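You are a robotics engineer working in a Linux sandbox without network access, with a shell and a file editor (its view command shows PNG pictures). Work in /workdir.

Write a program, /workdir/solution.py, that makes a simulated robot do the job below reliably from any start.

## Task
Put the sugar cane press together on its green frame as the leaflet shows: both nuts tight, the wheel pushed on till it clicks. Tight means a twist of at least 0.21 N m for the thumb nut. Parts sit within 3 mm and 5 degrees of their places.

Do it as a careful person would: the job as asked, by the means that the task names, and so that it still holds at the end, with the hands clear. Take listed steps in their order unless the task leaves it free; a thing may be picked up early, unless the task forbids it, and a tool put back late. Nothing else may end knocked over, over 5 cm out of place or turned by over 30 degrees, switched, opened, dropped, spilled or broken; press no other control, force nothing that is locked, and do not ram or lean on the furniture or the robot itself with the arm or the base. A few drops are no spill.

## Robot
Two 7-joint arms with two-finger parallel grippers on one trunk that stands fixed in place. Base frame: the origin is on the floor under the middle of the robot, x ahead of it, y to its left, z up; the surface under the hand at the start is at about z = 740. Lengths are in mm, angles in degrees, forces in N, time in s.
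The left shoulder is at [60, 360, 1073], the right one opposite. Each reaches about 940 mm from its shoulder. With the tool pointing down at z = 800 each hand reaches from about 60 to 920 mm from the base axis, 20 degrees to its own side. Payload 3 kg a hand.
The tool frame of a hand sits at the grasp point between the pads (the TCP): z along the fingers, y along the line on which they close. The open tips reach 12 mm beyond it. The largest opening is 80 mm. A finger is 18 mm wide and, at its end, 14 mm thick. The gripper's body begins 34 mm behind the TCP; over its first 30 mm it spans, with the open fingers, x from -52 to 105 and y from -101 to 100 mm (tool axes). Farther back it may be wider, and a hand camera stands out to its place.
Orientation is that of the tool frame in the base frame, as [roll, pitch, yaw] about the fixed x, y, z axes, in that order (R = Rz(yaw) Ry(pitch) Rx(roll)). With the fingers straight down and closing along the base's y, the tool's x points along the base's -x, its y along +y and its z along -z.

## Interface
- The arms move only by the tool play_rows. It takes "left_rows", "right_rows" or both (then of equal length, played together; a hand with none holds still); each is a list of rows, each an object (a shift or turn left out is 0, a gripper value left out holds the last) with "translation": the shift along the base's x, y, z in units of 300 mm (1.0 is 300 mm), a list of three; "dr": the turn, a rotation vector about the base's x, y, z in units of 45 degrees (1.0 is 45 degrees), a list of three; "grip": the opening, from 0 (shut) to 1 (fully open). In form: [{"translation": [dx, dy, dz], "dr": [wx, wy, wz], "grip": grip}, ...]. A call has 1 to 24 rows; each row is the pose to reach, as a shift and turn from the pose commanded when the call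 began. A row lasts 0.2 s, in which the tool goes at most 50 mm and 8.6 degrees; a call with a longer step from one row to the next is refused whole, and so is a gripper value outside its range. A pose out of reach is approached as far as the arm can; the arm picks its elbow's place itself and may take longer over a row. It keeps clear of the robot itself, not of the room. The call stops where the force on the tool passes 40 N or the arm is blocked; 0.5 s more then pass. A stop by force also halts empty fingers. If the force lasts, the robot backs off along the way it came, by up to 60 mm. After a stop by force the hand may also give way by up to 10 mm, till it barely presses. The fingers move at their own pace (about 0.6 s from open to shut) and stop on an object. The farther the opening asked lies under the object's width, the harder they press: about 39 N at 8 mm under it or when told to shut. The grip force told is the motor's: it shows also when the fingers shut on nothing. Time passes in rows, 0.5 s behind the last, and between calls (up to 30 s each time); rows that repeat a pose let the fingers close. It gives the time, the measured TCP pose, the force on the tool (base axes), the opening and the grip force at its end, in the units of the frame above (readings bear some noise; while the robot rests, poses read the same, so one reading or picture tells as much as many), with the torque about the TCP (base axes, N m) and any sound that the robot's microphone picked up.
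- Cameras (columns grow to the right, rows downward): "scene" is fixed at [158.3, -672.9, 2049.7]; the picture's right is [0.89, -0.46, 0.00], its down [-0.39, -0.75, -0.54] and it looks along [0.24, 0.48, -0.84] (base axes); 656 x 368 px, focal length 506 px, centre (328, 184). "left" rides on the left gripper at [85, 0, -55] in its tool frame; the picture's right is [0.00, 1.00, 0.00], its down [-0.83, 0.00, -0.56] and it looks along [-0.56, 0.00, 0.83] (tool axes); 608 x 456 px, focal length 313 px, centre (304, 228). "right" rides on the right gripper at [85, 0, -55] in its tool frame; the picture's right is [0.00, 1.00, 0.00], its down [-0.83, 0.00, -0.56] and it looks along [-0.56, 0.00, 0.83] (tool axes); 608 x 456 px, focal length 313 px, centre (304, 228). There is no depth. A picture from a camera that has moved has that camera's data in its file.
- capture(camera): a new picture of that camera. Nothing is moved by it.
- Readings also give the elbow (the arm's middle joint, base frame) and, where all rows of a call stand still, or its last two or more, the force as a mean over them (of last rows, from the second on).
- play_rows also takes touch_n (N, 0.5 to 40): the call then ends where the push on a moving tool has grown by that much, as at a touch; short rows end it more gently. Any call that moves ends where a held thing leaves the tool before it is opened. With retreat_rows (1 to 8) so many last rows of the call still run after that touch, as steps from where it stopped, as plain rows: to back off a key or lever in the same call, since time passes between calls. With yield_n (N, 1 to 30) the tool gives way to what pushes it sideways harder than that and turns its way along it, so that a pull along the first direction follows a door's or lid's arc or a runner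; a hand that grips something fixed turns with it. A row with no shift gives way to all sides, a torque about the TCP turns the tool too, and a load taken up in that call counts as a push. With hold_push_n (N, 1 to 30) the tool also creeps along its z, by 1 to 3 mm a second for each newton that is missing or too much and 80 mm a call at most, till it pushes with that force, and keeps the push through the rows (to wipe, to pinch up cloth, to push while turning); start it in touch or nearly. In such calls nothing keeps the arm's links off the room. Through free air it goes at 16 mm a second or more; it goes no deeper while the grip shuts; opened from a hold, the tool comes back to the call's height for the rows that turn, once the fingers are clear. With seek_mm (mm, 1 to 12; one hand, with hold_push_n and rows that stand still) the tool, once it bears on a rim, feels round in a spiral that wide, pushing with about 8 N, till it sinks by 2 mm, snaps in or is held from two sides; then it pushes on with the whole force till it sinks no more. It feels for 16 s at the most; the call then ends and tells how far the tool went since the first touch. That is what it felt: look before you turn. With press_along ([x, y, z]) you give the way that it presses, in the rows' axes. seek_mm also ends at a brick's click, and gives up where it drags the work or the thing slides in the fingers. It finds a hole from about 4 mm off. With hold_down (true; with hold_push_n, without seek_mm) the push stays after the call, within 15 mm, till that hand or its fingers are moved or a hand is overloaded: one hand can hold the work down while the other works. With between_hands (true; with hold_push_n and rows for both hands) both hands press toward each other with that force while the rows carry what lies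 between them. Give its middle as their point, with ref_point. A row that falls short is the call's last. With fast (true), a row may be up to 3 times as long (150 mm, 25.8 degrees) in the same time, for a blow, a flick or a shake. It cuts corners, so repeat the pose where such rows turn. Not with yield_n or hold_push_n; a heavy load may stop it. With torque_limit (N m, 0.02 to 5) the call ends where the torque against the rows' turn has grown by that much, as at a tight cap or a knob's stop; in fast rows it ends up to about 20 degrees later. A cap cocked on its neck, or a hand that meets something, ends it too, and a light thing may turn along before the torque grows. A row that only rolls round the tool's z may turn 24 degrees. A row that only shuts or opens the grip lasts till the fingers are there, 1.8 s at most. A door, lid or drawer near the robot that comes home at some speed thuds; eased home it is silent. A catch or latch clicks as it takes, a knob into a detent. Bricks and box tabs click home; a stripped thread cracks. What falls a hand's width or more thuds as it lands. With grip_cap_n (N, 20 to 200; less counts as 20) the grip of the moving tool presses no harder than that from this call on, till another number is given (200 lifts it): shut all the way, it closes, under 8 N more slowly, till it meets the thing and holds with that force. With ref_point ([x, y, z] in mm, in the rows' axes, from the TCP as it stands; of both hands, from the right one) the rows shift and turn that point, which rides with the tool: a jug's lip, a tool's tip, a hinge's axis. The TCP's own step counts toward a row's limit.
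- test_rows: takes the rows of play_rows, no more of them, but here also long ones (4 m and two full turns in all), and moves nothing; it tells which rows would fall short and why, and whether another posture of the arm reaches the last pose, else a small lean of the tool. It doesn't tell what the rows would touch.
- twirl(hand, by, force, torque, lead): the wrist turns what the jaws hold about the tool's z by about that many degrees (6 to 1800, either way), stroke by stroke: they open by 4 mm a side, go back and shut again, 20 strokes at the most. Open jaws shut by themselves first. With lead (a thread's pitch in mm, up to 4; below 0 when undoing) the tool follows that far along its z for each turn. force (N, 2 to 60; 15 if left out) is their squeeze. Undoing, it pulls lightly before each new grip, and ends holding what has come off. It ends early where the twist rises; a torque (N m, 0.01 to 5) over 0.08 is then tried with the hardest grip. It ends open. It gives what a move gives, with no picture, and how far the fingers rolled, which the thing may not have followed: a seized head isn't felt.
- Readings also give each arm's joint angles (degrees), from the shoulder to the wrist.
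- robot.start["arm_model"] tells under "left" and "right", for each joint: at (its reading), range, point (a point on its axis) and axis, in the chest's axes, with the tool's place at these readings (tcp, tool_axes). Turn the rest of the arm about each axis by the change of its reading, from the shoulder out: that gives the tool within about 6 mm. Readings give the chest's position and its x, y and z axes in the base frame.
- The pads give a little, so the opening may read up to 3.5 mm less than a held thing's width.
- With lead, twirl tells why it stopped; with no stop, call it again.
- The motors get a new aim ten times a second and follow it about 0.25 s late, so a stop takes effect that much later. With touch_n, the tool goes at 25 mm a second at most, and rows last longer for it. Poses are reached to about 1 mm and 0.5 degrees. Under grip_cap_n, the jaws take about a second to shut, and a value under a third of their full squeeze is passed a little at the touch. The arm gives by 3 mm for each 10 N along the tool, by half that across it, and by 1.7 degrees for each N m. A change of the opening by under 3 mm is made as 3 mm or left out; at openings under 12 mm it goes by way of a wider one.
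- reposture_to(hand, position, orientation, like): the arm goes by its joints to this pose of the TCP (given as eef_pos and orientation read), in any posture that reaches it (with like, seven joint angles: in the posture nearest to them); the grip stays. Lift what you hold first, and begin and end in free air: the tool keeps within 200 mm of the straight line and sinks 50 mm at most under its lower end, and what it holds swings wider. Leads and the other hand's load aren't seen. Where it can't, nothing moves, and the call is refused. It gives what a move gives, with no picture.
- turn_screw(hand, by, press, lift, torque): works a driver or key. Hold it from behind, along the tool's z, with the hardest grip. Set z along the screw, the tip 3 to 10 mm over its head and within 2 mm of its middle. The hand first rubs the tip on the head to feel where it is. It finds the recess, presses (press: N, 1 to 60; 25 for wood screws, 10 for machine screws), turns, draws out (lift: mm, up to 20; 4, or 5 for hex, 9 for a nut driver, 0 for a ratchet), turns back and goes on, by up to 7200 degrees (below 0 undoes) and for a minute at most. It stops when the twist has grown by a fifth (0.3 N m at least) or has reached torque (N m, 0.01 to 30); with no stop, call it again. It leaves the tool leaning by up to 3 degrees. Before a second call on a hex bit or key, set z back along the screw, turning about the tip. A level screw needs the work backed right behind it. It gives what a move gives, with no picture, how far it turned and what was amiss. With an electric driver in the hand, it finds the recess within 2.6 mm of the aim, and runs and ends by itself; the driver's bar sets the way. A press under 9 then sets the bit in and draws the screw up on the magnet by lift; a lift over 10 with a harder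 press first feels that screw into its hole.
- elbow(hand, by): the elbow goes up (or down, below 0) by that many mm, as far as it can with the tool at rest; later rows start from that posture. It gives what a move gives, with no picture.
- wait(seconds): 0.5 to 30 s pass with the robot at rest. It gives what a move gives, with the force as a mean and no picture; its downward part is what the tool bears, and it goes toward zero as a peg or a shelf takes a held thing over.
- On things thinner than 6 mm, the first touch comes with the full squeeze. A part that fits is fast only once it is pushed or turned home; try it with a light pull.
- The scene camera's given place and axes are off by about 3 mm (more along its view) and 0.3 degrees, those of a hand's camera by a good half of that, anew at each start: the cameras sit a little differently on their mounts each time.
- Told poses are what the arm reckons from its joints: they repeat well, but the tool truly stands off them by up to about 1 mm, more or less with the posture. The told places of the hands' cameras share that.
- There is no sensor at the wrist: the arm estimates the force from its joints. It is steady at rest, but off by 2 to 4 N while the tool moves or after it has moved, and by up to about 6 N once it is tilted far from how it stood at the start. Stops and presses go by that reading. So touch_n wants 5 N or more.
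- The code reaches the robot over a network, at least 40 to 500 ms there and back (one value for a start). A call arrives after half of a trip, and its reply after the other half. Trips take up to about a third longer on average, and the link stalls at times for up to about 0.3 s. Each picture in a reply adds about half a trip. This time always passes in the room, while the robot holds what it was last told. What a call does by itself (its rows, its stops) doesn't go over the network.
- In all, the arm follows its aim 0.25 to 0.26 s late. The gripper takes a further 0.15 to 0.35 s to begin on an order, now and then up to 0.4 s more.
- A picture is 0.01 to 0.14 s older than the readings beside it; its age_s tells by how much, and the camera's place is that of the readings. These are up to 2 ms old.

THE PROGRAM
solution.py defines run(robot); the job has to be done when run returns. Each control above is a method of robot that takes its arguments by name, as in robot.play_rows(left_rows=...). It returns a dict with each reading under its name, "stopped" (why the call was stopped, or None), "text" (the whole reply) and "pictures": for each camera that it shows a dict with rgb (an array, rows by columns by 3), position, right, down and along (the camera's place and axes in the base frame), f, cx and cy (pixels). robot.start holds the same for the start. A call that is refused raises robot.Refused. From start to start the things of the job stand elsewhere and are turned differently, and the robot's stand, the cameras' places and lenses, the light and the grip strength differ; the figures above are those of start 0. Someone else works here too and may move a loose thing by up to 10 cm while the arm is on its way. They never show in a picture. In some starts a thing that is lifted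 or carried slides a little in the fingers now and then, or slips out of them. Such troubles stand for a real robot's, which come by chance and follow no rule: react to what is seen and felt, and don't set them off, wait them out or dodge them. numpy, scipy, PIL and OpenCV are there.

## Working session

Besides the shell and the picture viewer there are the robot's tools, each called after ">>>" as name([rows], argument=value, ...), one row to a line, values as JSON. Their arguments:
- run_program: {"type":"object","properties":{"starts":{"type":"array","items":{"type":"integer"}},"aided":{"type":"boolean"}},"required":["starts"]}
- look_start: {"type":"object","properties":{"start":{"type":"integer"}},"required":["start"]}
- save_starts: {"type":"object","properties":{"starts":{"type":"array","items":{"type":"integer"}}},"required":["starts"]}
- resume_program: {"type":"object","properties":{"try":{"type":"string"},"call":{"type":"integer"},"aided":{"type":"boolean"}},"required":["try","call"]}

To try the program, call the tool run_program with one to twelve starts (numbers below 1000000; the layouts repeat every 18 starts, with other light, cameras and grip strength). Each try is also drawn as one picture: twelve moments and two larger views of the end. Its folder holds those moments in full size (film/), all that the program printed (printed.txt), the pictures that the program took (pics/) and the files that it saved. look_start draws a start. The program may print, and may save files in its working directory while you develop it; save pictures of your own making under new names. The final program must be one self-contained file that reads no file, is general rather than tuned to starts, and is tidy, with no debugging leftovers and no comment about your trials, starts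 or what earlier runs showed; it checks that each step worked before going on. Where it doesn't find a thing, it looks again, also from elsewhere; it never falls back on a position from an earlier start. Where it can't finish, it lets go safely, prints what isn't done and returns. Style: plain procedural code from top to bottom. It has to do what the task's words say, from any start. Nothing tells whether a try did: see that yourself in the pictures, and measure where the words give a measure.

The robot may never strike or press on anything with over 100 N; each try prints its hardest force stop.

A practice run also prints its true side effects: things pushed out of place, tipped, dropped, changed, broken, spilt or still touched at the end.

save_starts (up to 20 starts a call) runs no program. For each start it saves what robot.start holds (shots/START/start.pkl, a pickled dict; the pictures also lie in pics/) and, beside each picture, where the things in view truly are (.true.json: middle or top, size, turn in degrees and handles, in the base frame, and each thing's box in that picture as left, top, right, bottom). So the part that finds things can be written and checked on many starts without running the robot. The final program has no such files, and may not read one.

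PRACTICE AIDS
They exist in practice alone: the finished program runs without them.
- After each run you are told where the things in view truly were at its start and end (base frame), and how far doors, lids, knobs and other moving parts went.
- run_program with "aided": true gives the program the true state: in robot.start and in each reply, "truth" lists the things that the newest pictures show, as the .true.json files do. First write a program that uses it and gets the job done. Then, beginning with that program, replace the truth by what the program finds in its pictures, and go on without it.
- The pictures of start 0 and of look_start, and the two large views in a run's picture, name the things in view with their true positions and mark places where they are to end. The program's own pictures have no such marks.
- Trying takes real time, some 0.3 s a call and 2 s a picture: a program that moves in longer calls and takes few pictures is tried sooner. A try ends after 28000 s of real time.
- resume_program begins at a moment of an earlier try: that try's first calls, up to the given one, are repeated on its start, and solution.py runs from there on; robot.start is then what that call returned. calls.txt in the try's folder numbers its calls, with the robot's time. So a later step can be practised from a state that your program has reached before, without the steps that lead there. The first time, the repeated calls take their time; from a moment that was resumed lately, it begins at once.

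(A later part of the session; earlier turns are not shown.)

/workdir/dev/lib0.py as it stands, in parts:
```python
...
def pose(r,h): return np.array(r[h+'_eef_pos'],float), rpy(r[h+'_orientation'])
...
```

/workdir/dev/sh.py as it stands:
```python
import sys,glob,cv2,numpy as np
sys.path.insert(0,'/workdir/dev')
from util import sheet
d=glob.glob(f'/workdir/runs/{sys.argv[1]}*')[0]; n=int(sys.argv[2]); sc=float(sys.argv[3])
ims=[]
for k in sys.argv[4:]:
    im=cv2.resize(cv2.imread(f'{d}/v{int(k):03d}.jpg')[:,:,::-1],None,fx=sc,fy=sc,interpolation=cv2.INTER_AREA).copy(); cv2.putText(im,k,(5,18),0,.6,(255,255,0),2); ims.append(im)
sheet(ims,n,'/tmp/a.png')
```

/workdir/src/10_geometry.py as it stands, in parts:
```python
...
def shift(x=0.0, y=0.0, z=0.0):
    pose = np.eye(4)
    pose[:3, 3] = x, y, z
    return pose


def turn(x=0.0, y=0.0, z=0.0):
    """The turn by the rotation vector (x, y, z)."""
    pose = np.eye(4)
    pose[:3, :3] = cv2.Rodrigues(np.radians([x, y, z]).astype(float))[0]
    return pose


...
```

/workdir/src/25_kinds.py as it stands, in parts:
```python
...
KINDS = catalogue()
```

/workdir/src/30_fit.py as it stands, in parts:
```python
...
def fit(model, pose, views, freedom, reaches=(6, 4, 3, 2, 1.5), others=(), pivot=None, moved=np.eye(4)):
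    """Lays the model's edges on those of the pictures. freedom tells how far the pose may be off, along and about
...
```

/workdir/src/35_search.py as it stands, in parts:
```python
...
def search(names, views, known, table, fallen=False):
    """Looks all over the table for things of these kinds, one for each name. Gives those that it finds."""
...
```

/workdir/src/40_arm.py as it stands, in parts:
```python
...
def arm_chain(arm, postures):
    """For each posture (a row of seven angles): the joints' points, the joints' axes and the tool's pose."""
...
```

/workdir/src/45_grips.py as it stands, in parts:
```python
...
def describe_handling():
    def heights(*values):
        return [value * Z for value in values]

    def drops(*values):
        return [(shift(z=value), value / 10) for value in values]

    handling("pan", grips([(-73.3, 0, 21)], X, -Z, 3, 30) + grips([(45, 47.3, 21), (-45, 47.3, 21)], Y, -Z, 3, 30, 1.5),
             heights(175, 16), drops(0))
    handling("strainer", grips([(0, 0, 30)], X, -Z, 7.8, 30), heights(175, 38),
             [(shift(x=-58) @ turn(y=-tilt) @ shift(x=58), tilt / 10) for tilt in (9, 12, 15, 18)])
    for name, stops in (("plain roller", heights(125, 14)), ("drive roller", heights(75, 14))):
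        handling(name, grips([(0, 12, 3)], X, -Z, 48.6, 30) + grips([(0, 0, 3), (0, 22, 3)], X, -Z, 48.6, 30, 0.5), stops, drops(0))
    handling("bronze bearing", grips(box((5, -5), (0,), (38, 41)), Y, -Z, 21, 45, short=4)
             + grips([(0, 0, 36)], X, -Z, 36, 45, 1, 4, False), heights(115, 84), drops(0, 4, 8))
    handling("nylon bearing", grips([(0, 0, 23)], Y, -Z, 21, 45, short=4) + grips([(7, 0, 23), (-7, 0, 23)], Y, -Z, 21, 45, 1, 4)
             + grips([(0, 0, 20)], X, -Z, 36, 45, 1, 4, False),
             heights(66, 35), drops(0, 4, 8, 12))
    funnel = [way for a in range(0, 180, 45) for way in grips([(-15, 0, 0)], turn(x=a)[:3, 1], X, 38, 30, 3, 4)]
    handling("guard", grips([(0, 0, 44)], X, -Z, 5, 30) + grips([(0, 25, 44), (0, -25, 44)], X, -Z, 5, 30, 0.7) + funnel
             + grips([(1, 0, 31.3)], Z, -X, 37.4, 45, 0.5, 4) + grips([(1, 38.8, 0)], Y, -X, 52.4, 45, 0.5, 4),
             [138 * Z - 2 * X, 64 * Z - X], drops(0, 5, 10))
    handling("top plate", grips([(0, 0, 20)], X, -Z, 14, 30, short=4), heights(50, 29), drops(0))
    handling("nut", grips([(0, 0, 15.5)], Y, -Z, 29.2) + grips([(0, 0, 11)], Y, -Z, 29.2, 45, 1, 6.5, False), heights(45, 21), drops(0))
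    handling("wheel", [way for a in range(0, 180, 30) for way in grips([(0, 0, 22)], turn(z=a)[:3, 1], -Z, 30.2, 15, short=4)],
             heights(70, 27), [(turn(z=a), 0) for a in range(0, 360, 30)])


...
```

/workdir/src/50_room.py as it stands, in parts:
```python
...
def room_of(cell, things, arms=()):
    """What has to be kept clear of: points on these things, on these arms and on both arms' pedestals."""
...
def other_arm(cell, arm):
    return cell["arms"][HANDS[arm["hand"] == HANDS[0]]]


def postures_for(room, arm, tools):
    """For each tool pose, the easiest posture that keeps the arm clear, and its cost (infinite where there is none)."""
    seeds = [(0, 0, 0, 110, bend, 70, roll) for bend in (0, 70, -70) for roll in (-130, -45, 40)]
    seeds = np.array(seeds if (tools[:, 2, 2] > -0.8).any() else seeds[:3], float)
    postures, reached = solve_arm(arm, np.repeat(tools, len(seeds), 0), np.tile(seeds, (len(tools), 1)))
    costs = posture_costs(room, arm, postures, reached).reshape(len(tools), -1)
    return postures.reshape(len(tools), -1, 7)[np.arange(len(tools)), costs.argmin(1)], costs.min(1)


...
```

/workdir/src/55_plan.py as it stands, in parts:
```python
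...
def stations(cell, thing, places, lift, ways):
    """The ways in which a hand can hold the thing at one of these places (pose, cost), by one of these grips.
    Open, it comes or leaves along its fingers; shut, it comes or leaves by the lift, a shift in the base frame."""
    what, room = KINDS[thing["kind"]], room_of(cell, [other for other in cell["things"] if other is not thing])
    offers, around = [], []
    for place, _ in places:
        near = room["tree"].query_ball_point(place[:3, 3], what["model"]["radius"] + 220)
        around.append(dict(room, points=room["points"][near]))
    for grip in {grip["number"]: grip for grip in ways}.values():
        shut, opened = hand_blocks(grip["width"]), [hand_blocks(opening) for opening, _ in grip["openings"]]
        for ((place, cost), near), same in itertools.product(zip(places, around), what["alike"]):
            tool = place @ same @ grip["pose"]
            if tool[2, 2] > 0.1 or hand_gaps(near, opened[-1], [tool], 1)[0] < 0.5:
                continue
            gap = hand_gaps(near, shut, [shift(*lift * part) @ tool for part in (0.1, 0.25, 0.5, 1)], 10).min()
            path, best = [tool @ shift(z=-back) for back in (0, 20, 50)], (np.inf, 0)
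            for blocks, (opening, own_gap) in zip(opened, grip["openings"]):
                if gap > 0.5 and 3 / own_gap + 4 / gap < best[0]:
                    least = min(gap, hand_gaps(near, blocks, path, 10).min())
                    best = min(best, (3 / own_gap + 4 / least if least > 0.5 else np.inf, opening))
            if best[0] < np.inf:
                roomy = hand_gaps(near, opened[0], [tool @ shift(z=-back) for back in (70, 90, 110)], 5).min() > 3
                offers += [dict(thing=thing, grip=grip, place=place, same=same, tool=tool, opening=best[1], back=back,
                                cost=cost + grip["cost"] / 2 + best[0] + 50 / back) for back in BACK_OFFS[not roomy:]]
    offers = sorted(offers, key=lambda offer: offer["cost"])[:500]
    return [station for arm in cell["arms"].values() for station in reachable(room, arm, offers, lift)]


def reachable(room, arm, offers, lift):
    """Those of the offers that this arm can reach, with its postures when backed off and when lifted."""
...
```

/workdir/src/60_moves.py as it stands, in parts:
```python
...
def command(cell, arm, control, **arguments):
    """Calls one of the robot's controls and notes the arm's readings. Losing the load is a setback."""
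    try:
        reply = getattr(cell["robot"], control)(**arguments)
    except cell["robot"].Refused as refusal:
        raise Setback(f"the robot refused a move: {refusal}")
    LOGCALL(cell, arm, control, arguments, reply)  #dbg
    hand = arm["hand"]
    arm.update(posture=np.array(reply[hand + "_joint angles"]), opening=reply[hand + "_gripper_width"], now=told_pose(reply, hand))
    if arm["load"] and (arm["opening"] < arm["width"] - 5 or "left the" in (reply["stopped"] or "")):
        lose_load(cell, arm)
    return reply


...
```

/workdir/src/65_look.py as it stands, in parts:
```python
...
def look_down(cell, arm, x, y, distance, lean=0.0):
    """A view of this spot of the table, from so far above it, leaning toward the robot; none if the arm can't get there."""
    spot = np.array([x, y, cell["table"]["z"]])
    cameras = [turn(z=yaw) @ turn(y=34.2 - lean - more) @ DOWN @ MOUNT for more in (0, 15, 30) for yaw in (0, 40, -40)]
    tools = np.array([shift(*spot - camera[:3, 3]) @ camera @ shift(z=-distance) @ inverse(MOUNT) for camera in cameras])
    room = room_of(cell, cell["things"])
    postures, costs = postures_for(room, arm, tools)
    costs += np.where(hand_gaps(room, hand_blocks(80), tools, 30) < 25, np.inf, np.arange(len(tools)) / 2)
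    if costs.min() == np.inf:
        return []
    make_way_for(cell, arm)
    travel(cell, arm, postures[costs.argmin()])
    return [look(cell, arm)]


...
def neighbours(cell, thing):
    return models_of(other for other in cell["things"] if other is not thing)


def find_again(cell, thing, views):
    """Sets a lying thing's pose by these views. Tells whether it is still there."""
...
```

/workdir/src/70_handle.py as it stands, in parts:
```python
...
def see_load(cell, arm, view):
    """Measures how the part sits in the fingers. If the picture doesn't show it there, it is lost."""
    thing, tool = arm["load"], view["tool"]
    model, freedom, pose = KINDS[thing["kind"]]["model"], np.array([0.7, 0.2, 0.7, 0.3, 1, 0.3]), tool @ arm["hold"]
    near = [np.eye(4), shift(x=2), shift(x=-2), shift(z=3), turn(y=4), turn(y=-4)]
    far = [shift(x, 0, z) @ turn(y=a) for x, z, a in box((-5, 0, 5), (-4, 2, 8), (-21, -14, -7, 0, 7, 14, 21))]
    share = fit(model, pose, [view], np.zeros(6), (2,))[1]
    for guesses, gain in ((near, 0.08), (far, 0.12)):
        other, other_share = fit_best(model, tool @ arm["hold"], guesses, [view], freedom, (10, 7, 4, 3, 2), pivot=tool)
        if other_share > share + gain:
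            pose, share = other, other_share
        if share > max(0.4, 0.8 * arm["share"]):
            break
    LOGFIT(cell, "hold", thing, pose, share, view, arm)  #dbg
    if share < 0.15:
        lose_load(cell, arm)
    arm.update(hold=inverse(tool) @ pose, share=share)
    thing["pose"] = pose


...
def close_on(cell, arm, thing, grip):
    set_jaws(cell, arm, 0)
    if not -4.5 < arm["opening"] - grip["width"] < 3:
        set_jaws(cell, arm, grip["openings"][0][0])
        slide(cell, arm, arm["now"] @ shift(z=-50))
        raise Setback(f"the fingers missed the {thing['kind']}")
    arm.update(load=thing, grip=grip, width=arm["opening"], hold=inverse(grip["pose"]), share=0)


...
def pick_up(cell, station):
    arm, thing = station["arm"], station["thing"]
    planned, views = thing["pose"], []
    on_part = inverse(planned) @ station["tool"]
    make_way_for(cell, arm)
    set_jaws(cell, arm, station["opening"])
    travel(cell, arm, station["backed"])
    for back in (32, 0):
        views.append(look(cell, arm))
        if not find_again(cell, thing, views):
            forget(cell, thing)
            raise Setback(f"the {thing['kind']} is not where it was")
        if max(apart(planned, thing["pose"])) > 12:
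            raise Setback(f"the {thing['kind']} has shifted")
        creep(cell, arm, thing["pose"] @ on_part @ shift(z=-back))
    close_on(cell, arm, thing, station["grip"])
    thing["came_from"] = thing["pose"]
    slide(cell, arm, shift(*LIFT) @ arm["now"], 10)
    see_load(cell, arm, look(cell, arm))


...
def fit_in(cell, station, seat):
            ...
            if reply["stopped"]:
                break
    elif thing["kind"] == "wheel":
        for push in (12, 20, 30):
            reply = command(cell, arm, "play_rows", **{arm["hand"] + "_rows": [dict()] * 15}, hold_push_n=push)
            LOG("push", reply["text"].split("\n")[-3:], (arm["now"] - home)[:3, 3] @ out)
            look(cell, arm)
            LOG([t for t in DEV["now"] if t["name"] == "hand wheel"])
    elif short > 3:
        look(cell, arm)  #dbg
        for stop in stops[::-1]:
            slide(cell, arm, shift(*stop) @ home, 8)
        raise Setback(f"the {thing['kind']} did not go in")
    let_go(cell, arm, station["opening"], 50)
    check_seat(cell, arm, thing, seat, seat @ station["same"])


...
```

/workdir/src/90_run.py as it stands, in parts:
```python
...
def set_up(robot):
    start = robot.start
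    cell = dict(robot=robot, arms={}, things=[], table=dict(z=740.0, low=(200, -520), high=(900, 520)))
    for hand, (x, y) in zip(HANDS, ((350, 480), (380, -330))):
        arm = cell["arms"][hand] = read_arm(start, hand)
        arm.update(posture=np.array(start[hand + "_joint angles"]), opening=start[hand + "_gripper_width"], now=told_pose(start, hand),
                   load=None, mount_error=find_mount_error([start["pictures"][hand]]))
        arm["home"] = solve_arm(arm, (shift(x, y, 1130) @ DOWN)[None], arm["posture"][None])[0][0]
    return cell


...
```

```bash
cd /workdir && cat > dev/lg.sh <<'EOF'
#!/bin/bash
# lg.sh RUNGLOB [pattern]
for d in /workdir/runs/$1*; do echo "== $(basename $d)"; grep -E "${2:-PLAN|PRINT|short|seat |!|twirl|push|name}" $d/log.txt | sed -e 's/; the commanded pose.*\] F/ F/; s/the force on the tool changed by as much as was asked/touch/; s/stopped in //; s/play_rows //' | cut -c1-${3:-130}; done
EOF
chmod +x dev/lg.sh; dev/lg.sh 015 "PLAN|PRINT|short|seat [a-nq-z]|seat p|!"
```

```text
== 015_start1
[12 18s] PLAN nut l#13 c3.7 o14 b110 t15 ASIDE l#13 c8.8 o14 b110 t15 cpu65
[29 77s] PLAN pan l#2 c2.4 o14 b110 t0 > l#2 c2.3 o14 b110 t0 cpu78
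[46 116s] PRINT Setback: the pan is out of the fingers.
[56 130s] PLAN pan r#7 c2.4 o14 b110 t0 > r#7 c2.2 o14 b110 t0 cpu84
[76 172s]  ! right {'touch_n': 7} row 6 (right hand): touch F [-0.5, 1.0, -0.2] w 3.0 
[76 172s] short 1.55
[79 175s]   seat pan [-0.2  0.4  0.3 -0.2 -0.9  0.3] 0.8 true[1.4 0.3 0.8] tilt0
[79 175s] PLAN strainer l#7 c3.3 o14 b110 t0 > l#7 c4.4 o14 b110 t15 cpu86
[100 214s]  ! left {'touch_n': 7} row 7 (left hand): touch F [-0.7, 0.3, -2.2] w 7.9 
[100 214s] short 22.27
[103 220s] PRINT Setback: the strainer did not go in.
[109 233s]  ! left {'touch_n': 7} row 12 (left hand): touch F [-0.4, -0.8, 0.8] w 7.9 
[109 233s] short 4.27
[112 240s] PRINT Setback: the strainer did not go in.
[119 254s]  ! left {'touch_n': 7} row 13 (left hand): touch F [-0.7, -0.5, -1.7] w 7.9 
[119 254s] short 3.3
[122 261s] PRINT Setback: the strainer did not go in.
[127 272s]  ! left {'touch_n': 5} row 11 (left hand): touch F [-1.3, -0.8, 0.1] w 7.9 
[130 275s] PLAN strainer l#2 c3.3 o14 b110 t0 > l#2 c4.4 o14 b110 t15 cpu91
[151 311s]  ! left {'touch_n': 7} row 13 (left hand): touch F [-0.2, -1.8, 2.0] w 7.9 
[151 311s] short 3.11
[154 317s] PRINT Setback: the strainer did not go in.
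[164 335s]  ! left {'touch_n': 7} row 13 (left hand): touch F [-0.9, -1.4, 1.0] w 7.9 
[164 335s] short 2.96
[167 337s]   seat strainer [-0.3 -1.8  0.3 -0.9  0.5  0.1] 0.54 true[-2.9  3.4  3.2] tilt0
[167 337s] PLAN plain roller l#2 c2.2 o14 b110 t15 > l#2 c1.8 o14 b110 t45 cpu98
[185 374s] short -0.7
[188 377s]   seat plain roller [-0.3  0.9 -0.8  0.1  0.   0.7] 0.71 true[0.3 1.8 0.8] tilt90
[188 377s] PLAN bronze bearing l#52 c2.1 o14 b110 t0 > l#52 c2.8 o14 b110 t0 cpu103
[207 417s] short -0.7
[210 420s]   seat bronze bearing [-0.7 -1.   0.2 -0.7 -0.   1.3] 0.68 true[0.1 1.6 0.9] tilt0
[210 420s] PLAN bronze bearing r#52 c2.3 o14 b110 t0 > r#52 c2.8 o14 b110 t0 cpu108
[230 458s] short -0.7
[233 460s]   seat bronze bearing [ 1.4  2.  -0.5  0.5 -0.2  1.5] 0.39 true[-0.8 -0.9  1.3] tilt0
[233 460s] PLAN drive roller l#2 c1.7 o14 b110 t15 > l#2 c1.7 o14 b110 t15 cpu113
[253 498s] short -0.7
[256 501s]   seat drive roller [-0.3 -0.4 -0.3 -0.7  0.   0.9] 0.54 true[0.2 2.5 2.3] tilt90
[256 501s] PLAN nylon bearing l#3 c2.4 o14 b110 t0 > l#3 c5.1 o5 b110 t0 cpu121
[277 540s] short -0.7
[280 543s]   seat nylon bearing [-0.1 -0.3  0.6  0.2 -0.2  0.8] 0.74 true[-0.5  1.2  1.1] tilt0
[280 543s] PLAN nylon bearing r#19 c3.1 o14 b110 t30 > r#19 c8.0 o14 b110 t30 cpu128
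[300 582s] short -0.7
[303 584s]   seat nylon bearing [-0.3  1.5 -0.  -0.1 -0.1  0.6] 0.79 true[-0.2 -0.7  1.3] tilt0
[303 584s] PLAN guard r#93 c2.9 o9 b110 t15 HAND l#2 c3.5 o9 b110 t0 cpu134
[315 609s]  ! refused reposture_to it found no way there; nothing moved
[335 652s] short -0.7
[338 655s]   seat guard [-0.4 -0.9  0.2  0.4 -0.5  0.6] 0.65 true[-0.5  0.4  0.8] tilt0
[338 655s] PLAN top plate l#2 c4.1 o14 b110 t0 > l#2 c2.2 o14 b110 t0 cpu137
[339 657s] PRINT Setback: there is no clear way for the arm.
[339 657s] PLAN top plate l#2 c4.1 o14 b110 t0 > l#2 c2.2 o14 b110 t0 cpu138
[340 659s] PRINT Setback: there is no clear way for the arm.
[340 659s] PLAN top plate l#2 c4.1 o14 b110 t0 > l#2 c2.2 o14 b110 t0 cpu138
[341 660s] PRINT Setback: there is no clear way for the arm.
[341 660s] PLAN top plate l#2 c4.1 o14 b110 t0 > l#2 c2.2 o14 b110 t0 cpu139
[342 662s] PRINT Setback: there is no clear way for the arm.
[342 662s] PLAN top plate l#2 c4.1 o14 b110 t0 > l#2 c2.2 o14 b110 t0 cpu140
[343 664s] PRINT Setback: there is no clear way for the arm.
[343 664s] PLAN top plate l#2 c4.1 o14 b110 t0 > l#2 c2.2 o14 b110 t0 cpu141
[344 666s] PRINT Setback: there is no clear way for the arm.
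== 015_start6
[12 20s] PLAN pan r#7 c2.6 o14 b110 t0 > r#7 c3.1 o14 b110 t0 cpu57
[31 92s] short -0.7
[34 95s]   seat pan [ 0.4 -0.6  1.1  0.5 -0.3  0. ] 0.73 true[-0.2  0.4  0.4] tilt0
[34 95s] PLAN strainer r#7 c3.8 o14 b110 t0 > r#7 c4.3 o14 b110 t15 cpu59
[35 98s] PRINT Setback: there is no clear way for the arm.
[35 98s] PLAN strainer r#7 c3.8 o14 b110 t0 > r#7 c4.3 o14 b110 t15 cpu60
[36 100s] PRINT Setback: there is no clear way for the arm.
[36 100s] PLAN strainer r#7 c3.8 o14 b110 t0 > r#7 c4.3 o14 b110 t15 cpu61
[37 102s] PRINT Setback: there is no clear way for the arm.
[37 102s] PLAN strainer r#7 c3.8 o14 b110 t0 > r#7 c4.3 o14 b110 t15 cpu61
[38 104s] PRINT Setback: there is no clear way for the arm.
[38 104s] PLAN strainer r#7 c3.8 o14 b110 t0 > r#7 c4.3 o14 b110 t15 cpu62
[39 105s] PRINT Setback: there is no clear way for the arm.
[39 105s] PLAN strainer r#7 c3.8 o14 b110 t0 > r#7 c4.3 o14 b110 t15 cpu63
[40 107s] PRINT Setback: there is no clear way for the arm.
```

```bash
cd /workdir && sed -n '/^\[29 77s\]/,/^\[56 /p;/^\[76 172s\] short/,/^\[112 /p' runs/015_start1/log.txt | cut -c1-110; python dev/sh.py 015_start1 3 0.6 38 43 46 79 98 101
```

```text
[29 77s]   again nut [-0.3  0.   0.2 -0.  -0.  -0. ] 0.73 true[-0.   1.3 -0.4] tilt0
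[29 77s] PLAN pan l#2 c2.4 o14 b110 t0 > l#2 c2.3 o14 b110 t0 cpu78
[34 97s]   again pan [-1.6  0.4 -2.1  0.2  0.6  0.6] 0.68 true[-0.1  0.4  1.2] tilt0
[36 102s]   again pan [-0.1  0.  -0.   0.1  0.3 -0. ] 0.44 true[-68.1 -10.6   1.2] tilt0
[40 108s]   hold pan [-0.  0.  0.  0.  0.  0.] 0.16 true[-68.3 -10.8 -58.6] tilt0
[44 114s]   hold pan [-1.7  0.   1.   0.6  7.5  0. ] 0.29 true[-154.4  220.2 -185.1] tilt0
[44 114s]    frame [-0.  -0.2 -0.2] [-0.1  0.   0.6] 0.63
[46 116s]   hold pan [-0.  0. -0. -0. -0.  0.] 0.05 true[-155.1  218.2 -185.9] tilt0
[46 116s] PRINT Setback: the pan is out of the fingers.
[56 130s]   again guard [-0.1  0.2  1.2  1.1 -0.3  0.1] 0.65 true[ 0.8 -0.  -0.7] tilt90
[76 172s] short 1.55
[79 175s]    frame [-0.2  0.9 -0.8] [ 0.  -0.1  0.5] 0.53
[79 175s]   seat pan [-0.2  0.4  0.3 -0.2 -0.9  0.3] 0.8 true[1.4 0.3 0.8] tilt0
[79 175s] seat off 1.2 0.86 [ 0.1 -0.5  1.1]
[79 175s] PLAN strainer l#7 c3.3 o14 b110 t0 > l#7 c4.4 o14 b110 t15 cpu86
[84 183s]   again strainer [ 0.8  0.9 -1.7  0.1  0.1  0.2] 0.72 true[-0.6  1.1  0.8] tilt0
[86 188s]   again strainer [-0.   0.   0.3  0.4  0.4 -0.3] 0.68 true[-0.7  1.2  0.5] tilt0
[90 194s]   hold strainer [-0.3  0.  -1.2 -0.1 -0.6 -0.2] 0.71 true[-0.7  1.4 -0.1] tilt0
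[93 200s]   hold strainer [ 1.  -0.1 -0.1  0.  -0.3  0.2] 0.72 true[0.1 0.3 0. ] tilt15
[93 200s]    frame [ 0.  -0.2 -0.2] [ 0.  -0.   0.6] 0.71
[95 202s]   hold strainer [-0. -0.  0.  0. -0.  0.] 0.72 true[ 0.5  0.4 -0.1] tilt15
[95 202s]    frame [-0.2 -0.2 -0.2] [-0.1 -0.   0.6] 0.72
[98 210s]   hold strainer [-0. -0.  0.  0.  0.  0.] 0.4 true[-0.   1.3  0.2] tilt15
[98 210s]    frame [-0.2 -0.1 -0.5] [-0.1 -0.1  0.5] 0.48
[100 214s]  ! play_rows left {'touch_n': 7} stopped in row 7 (left hand): the force on the tool changed by as 
[100 214s] short 22.27
[103 220s] PRINT Setback: the strainer did not go in.
[104 220s]   hold strainer [ 0.1 -0.1 -0.   0.2  0.2  0. ] 0.75 true[0.1 1.  0.1] tilt15
[104 220s]    frame [ 0.  -0.3 -0.4] [-0.1 -0.   0.6] 0.7
[107 228s]   hold strainer [-0. -0.  0. -0.  0. -0.] 0.34 true[ 0.2  0.8 -0.5] tilt15
[107 228s]    frame [-0.4  0.3 -0.8] [ 0.2 -0.1  0.3] 0.39
[109 233s]  ! play_rows left {'touch_n': 7} stopped in row 12 (left hand): the force on the tool changed by as
[109 233s] short 4.27
[112 240s] PRINT Setback: the strainer did not go in.[ WARN:0@0.019] global loadsave.cpp:275 findDecoder imread_('/workdir/runs/015_start1/v038.jpg'): can't open/read file: check file path/integrity
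Traceback (most recent call last):
  File "/workdir/dev/sh.py", line 7, in <module>
    im=cv2.resize(cv2.imread(f'{d}/v{int(k):03d}.jpg')[:,:,::-1],None,fx=sc,fy=sc,interpolation=cv2.INTER_AREA).copy(); cv2.putText(im,k,(5,18),0,.6,(255,255,0),2); ims.append(im)
                  ~~~~~~~~~~~~~~~~~~~~~~~~~~~~~~~~~~~~^^^^^^^^^^
TypeError: 'NoneType' object is not subscriptable
```

```bash
cd /workdir && python dev/sh.py 015_start1 3 0.65 36 79 95 98 107 167
```

```text
(no output)
```

View /tmp/a.png

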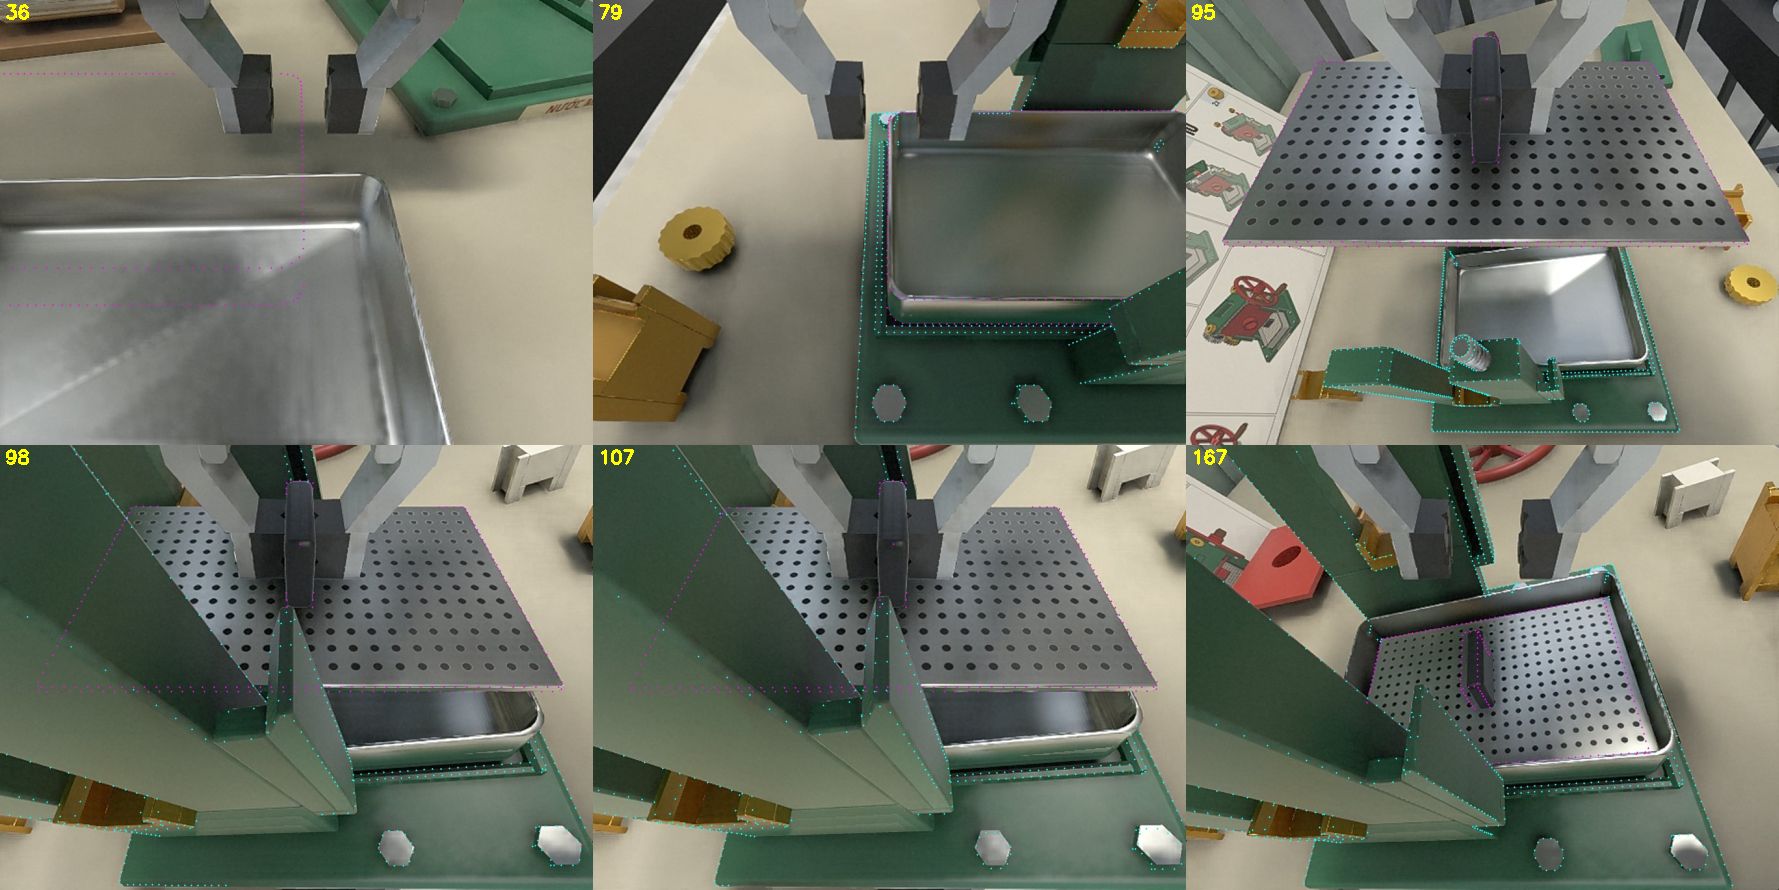

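```bash
cd /workdir && cat > dev/ed.py <<'EOF'
def sub(f,a,b,n=1):
    f='/workdir/'+f if not f.startswith('/') else f
    s=open(f).read(); assert s.count(a)>=1,(f,a); assert n==0 or s.count(a)==n,(f,a,s.count(a)); open(f,'w').write(s.replace(a,b))
def redef(f,name,new):
    import re
    f='/workdir/'+f; s=open(f).read(); a=s.index('def '+name+'('); m=re.search(r'\n\n\n(?=\S)',s[a:]); b=a+m.start()+1 if m else len(s)
    open(f,'w').write(s[:a]+new.strip('\n')+'\n'+s[b:])
EOF
python - <<'EOF'
import sys; sys.path.insert(0,'/workdir/dev')
from ed import *
sub('src/45_grips.py','shift(x=-58) @ turn(y=-tilt)','shift(x=tilt / 4 - 58) @ turn(y=-tilt)')
sub('src/90_run.py','((350, 480), (380, -330))','((380, 470), (380, -380))')
sub('src/90_run.py','shift(x, y, 1130)','shift(x, y, 1300)')
sub('src/55_plan.py','''    what, room = KINDS[thing["kind"]], room_of(cell, [other for other in cell["things"] if other is not thing])
    offers, around = [], []''','''    what, others = KINDS[thing["kind"]], [other for other in cell["things"] if other is not thing]
    room, offers, around = room_of(cell, others), [], []''')
sub('src/55_plan.py','''    return [station for arm in cell["arms"].values() for station in reachable(room, arm, offers, lift)]''',
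'''    return [station for arm in cell["arms"].values()
            for station in reachable(room_of(cell, others, [at_home(other_arm(cell, arm))]), arm, offers, lift)]''')
sub('src/50_room.py','''def postures_for(''','''def at_home(arm):
    return dict(arm, posture=arm["home"], now=arm_chain(arm, arm["home"][None])[2][0], opening=80)


def postures_for(''')
sub('src/65_look.py','''    room = room_of(cell, cell["things"])
''','''    room = room_of(cell, cell["things"], [at_home(other_arm(cell, arm))])
''')
sub('src/60_moves.py','arm["opening"] < arm["width"] - 5','arm["opening"] < max(1, arm["width"] - 5)')
sub('src/70_handle.py','''    if not -4.5 < arm["opening"] - grip["width"] < 3:''','''    if not max(1, grip["width"] - 4.5) < arm["opening"] < grip["width"] + 3:''')
sub('src/70_handle.py','''        if not find_again(cell, thing, views):
''','''        if not (find_again(cell, thing, views[-1:]) and find_again(cell, thing, views)):
''')
sub('src/70_handle.py','''    share = fit(model, pose, [view], np.zeros(6), (2,))[1]
''','''    others = neighbours(cell, thing)
    share = fit(model, pose, [view], np.zeros(6), (2,), others)[1]
''')
sub('src/70_handle.py','(10, 7, 4, 3, 2), pivot=tool)','(10, 7, 4, 3, 2), others, tool)')
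sub('src/70_handle.py','if share < 0.15:\n        lose_load','if share < 0.25:\n        lose_load')
sub('src/70_handle.py','elif short > 3:','elif short > 4:')
EOF
python dev/build.py
```

```text
1535 lines
```

>>> run_program(starts=[1,6], aided=true)

```text
start 1: the program ran to its end; ended at 1043 s after 389 calls; force stops 0; side effects: none; picture: runs/016_start1/film.png
truly, at the start (base frame, mm): juice pan middle [392.0, 219.0, 755.0], turned -15.0 degrees; strainer middle [379.0, 431.0, 758.0], turned 124.0 degrees; plain roller middle [553.0, 274.0, 776.0], turned -91.0 degrees; drive roller middle [631.0, 260.0, 776.0], turned -91.0 degrees; bronze bearing middle [662.0, 45.0, 764.0], turned 91.0 degrees; nylon bearing middle [571.0, -146.0, 755.0], turned 155.0 degrees; bronze bearing middle [317.0, -72.0, 764.0], turned -11.0 degrees; nylon bearing middle [331.0, -146.0, 755.0], turned 97.0 degrees; finger guard middle [677.0, -186.0, 753.0], turned 89.0 degrees; top plate middle [311.0, -362.0, 754.0], turned -97.0 degrees; thumb nut middle [609.0, 96.0, 748.0], turned 175.0 degrees; thumb nut middle [313.0, -17.0, 748.0], turned 77.0 degrees; hand wheel middle [468.0, -347.0, 772.0], turned -60.0 degrees; leaflet middle [817.0, -56.0, 873.0], turned -90.0 degrees; roller rest middle [592.0, 257.0, 759.0], turned -91.0 degrees; guard stand middle [605.0, -287.0, 754.0], turned -92.0 degrees
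truly, at the end (base frame, mm): juice pan middle [479.0, -9.0, 767.0], turned -90.0 degrees; strainer middle [476.0, -10.0, 774.0], turned 90.0 degrees; drive roller middle [516.0, -6.0, 877.0], turned -180.0 degrees; nylon bearing middle [515.0, -73.0, 890.0], turned -90.0 degrees; bronze bearing middle [515.0, -73.0, 851.0], turned 90.0 degrees; finger guard middle [461.0, -9.0, 852.0], turned -90.0 degrees; top plate middle [515.0, -10.0, 919.0], turned -90.0 degrees; thumb nut middle [489.0, 53.0, 921.0], turned 54.0 degrees; thumb nut middle [541.0, -73.0, 921.0], turned -155.0 degrees; hand wheel middle [518.0, -126.0, 879.0], turned 0.0 degrees; guard stand middle [605.0, -287.0, 754.0], turned -92.0 degrees; leaflet middle [817.0, -56.0, 873.0], turned -90.0 degrees; roller rest middle [592.0, 257.0, 759.0], turned -91.0 degrees
Setback: the guard did not go in.

start 6: the program ran to its end; ended at 1121 s after 382 calls; force stops 0; side effects: none; picture: runs/016_start6/film.png
truly, at the start (base frame, mm): juice pan middle [338.0, 119.0, 755.0], turned 42.0 degrees; strainer middle [336.0, 380.0, 758.0], turned -73.0 degrees; plain roller middle [467.0, 261.0, 776.0], turned -90.0 degrees; drive roller middle [545.0, 248.0, 776.0], turned -90.0 degrees; bronze bearing middle [440.0, -225.0, 764.0], turned -9.0 degrees; nylon bearing middle [630.0, -231.0, 755.0], turned 121.0 degrees; bronze bearing middle [625.0, -68.0, 764.0], turned -94.0 degrees; nylon bearing middle [294.0, -116.0, 755.0], turned -122.0 degrees; finger guard middle [696.0, -501.0, 772.0], turned 110.0 degrees; top plate middle [322.0, -383.0, 754.0], turned -92.0 degrees; thumb nut middle [375.0, -81.0, 748.0], turned 94.0 degrees; thumb nut middle [571.0,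 -204.0, 748.0], turned 132.0 degrees; hand wheel middle [452.0, -366.0, 772.0], turned -81.0 degrees; roller rest middle [506.0, 245.0, 759.0], turned -90.0 degrees; guard stand middle [674.0, -397.0, 754.0], turned -67.0 degrees; leaflet middle [795.0, -76.0, 873.0], turned -82.0 degrees
truly, at the end (base frame, mm): juice pan middle [480.0, -60.0, 767.0], turned 90.0 degrees; strainer middle [477.0, -61.0, 774.0], turned -90.0 degrees; drive roller middle [515.0, -55.0, 877.0], turned 3.0 degrees; nylon bearing middle [515.0, -123.0, 890.0], turned 91.0 degrees; finger guard middle [462.0, -60.0, 852.0], turned -90.0 degrees; top plate middle [514.0, -60.0, 919.0], turned -90.0 degrees; thumb nut middle [489.0, 3.0, 921.0], turned -138.0 degrees; thumb nut middle [541.0, -123.0, 921.0], turned 42.0 degrees; hand wheel middle [516.0, -176.0, 879.0], turned -2.0 degrees; guard stand middle [674.0, -397.0, 754.0], turned -67.0 degrees; leaflet middle [795.0, -76.0, 873.0], turned -82.0 degrees
Setback: the strainer did not go in.
Setback: the strainer did not go in.
Setback: the nylon bearing is not where it was.
Setback: the nylon bearing did not go in.
```

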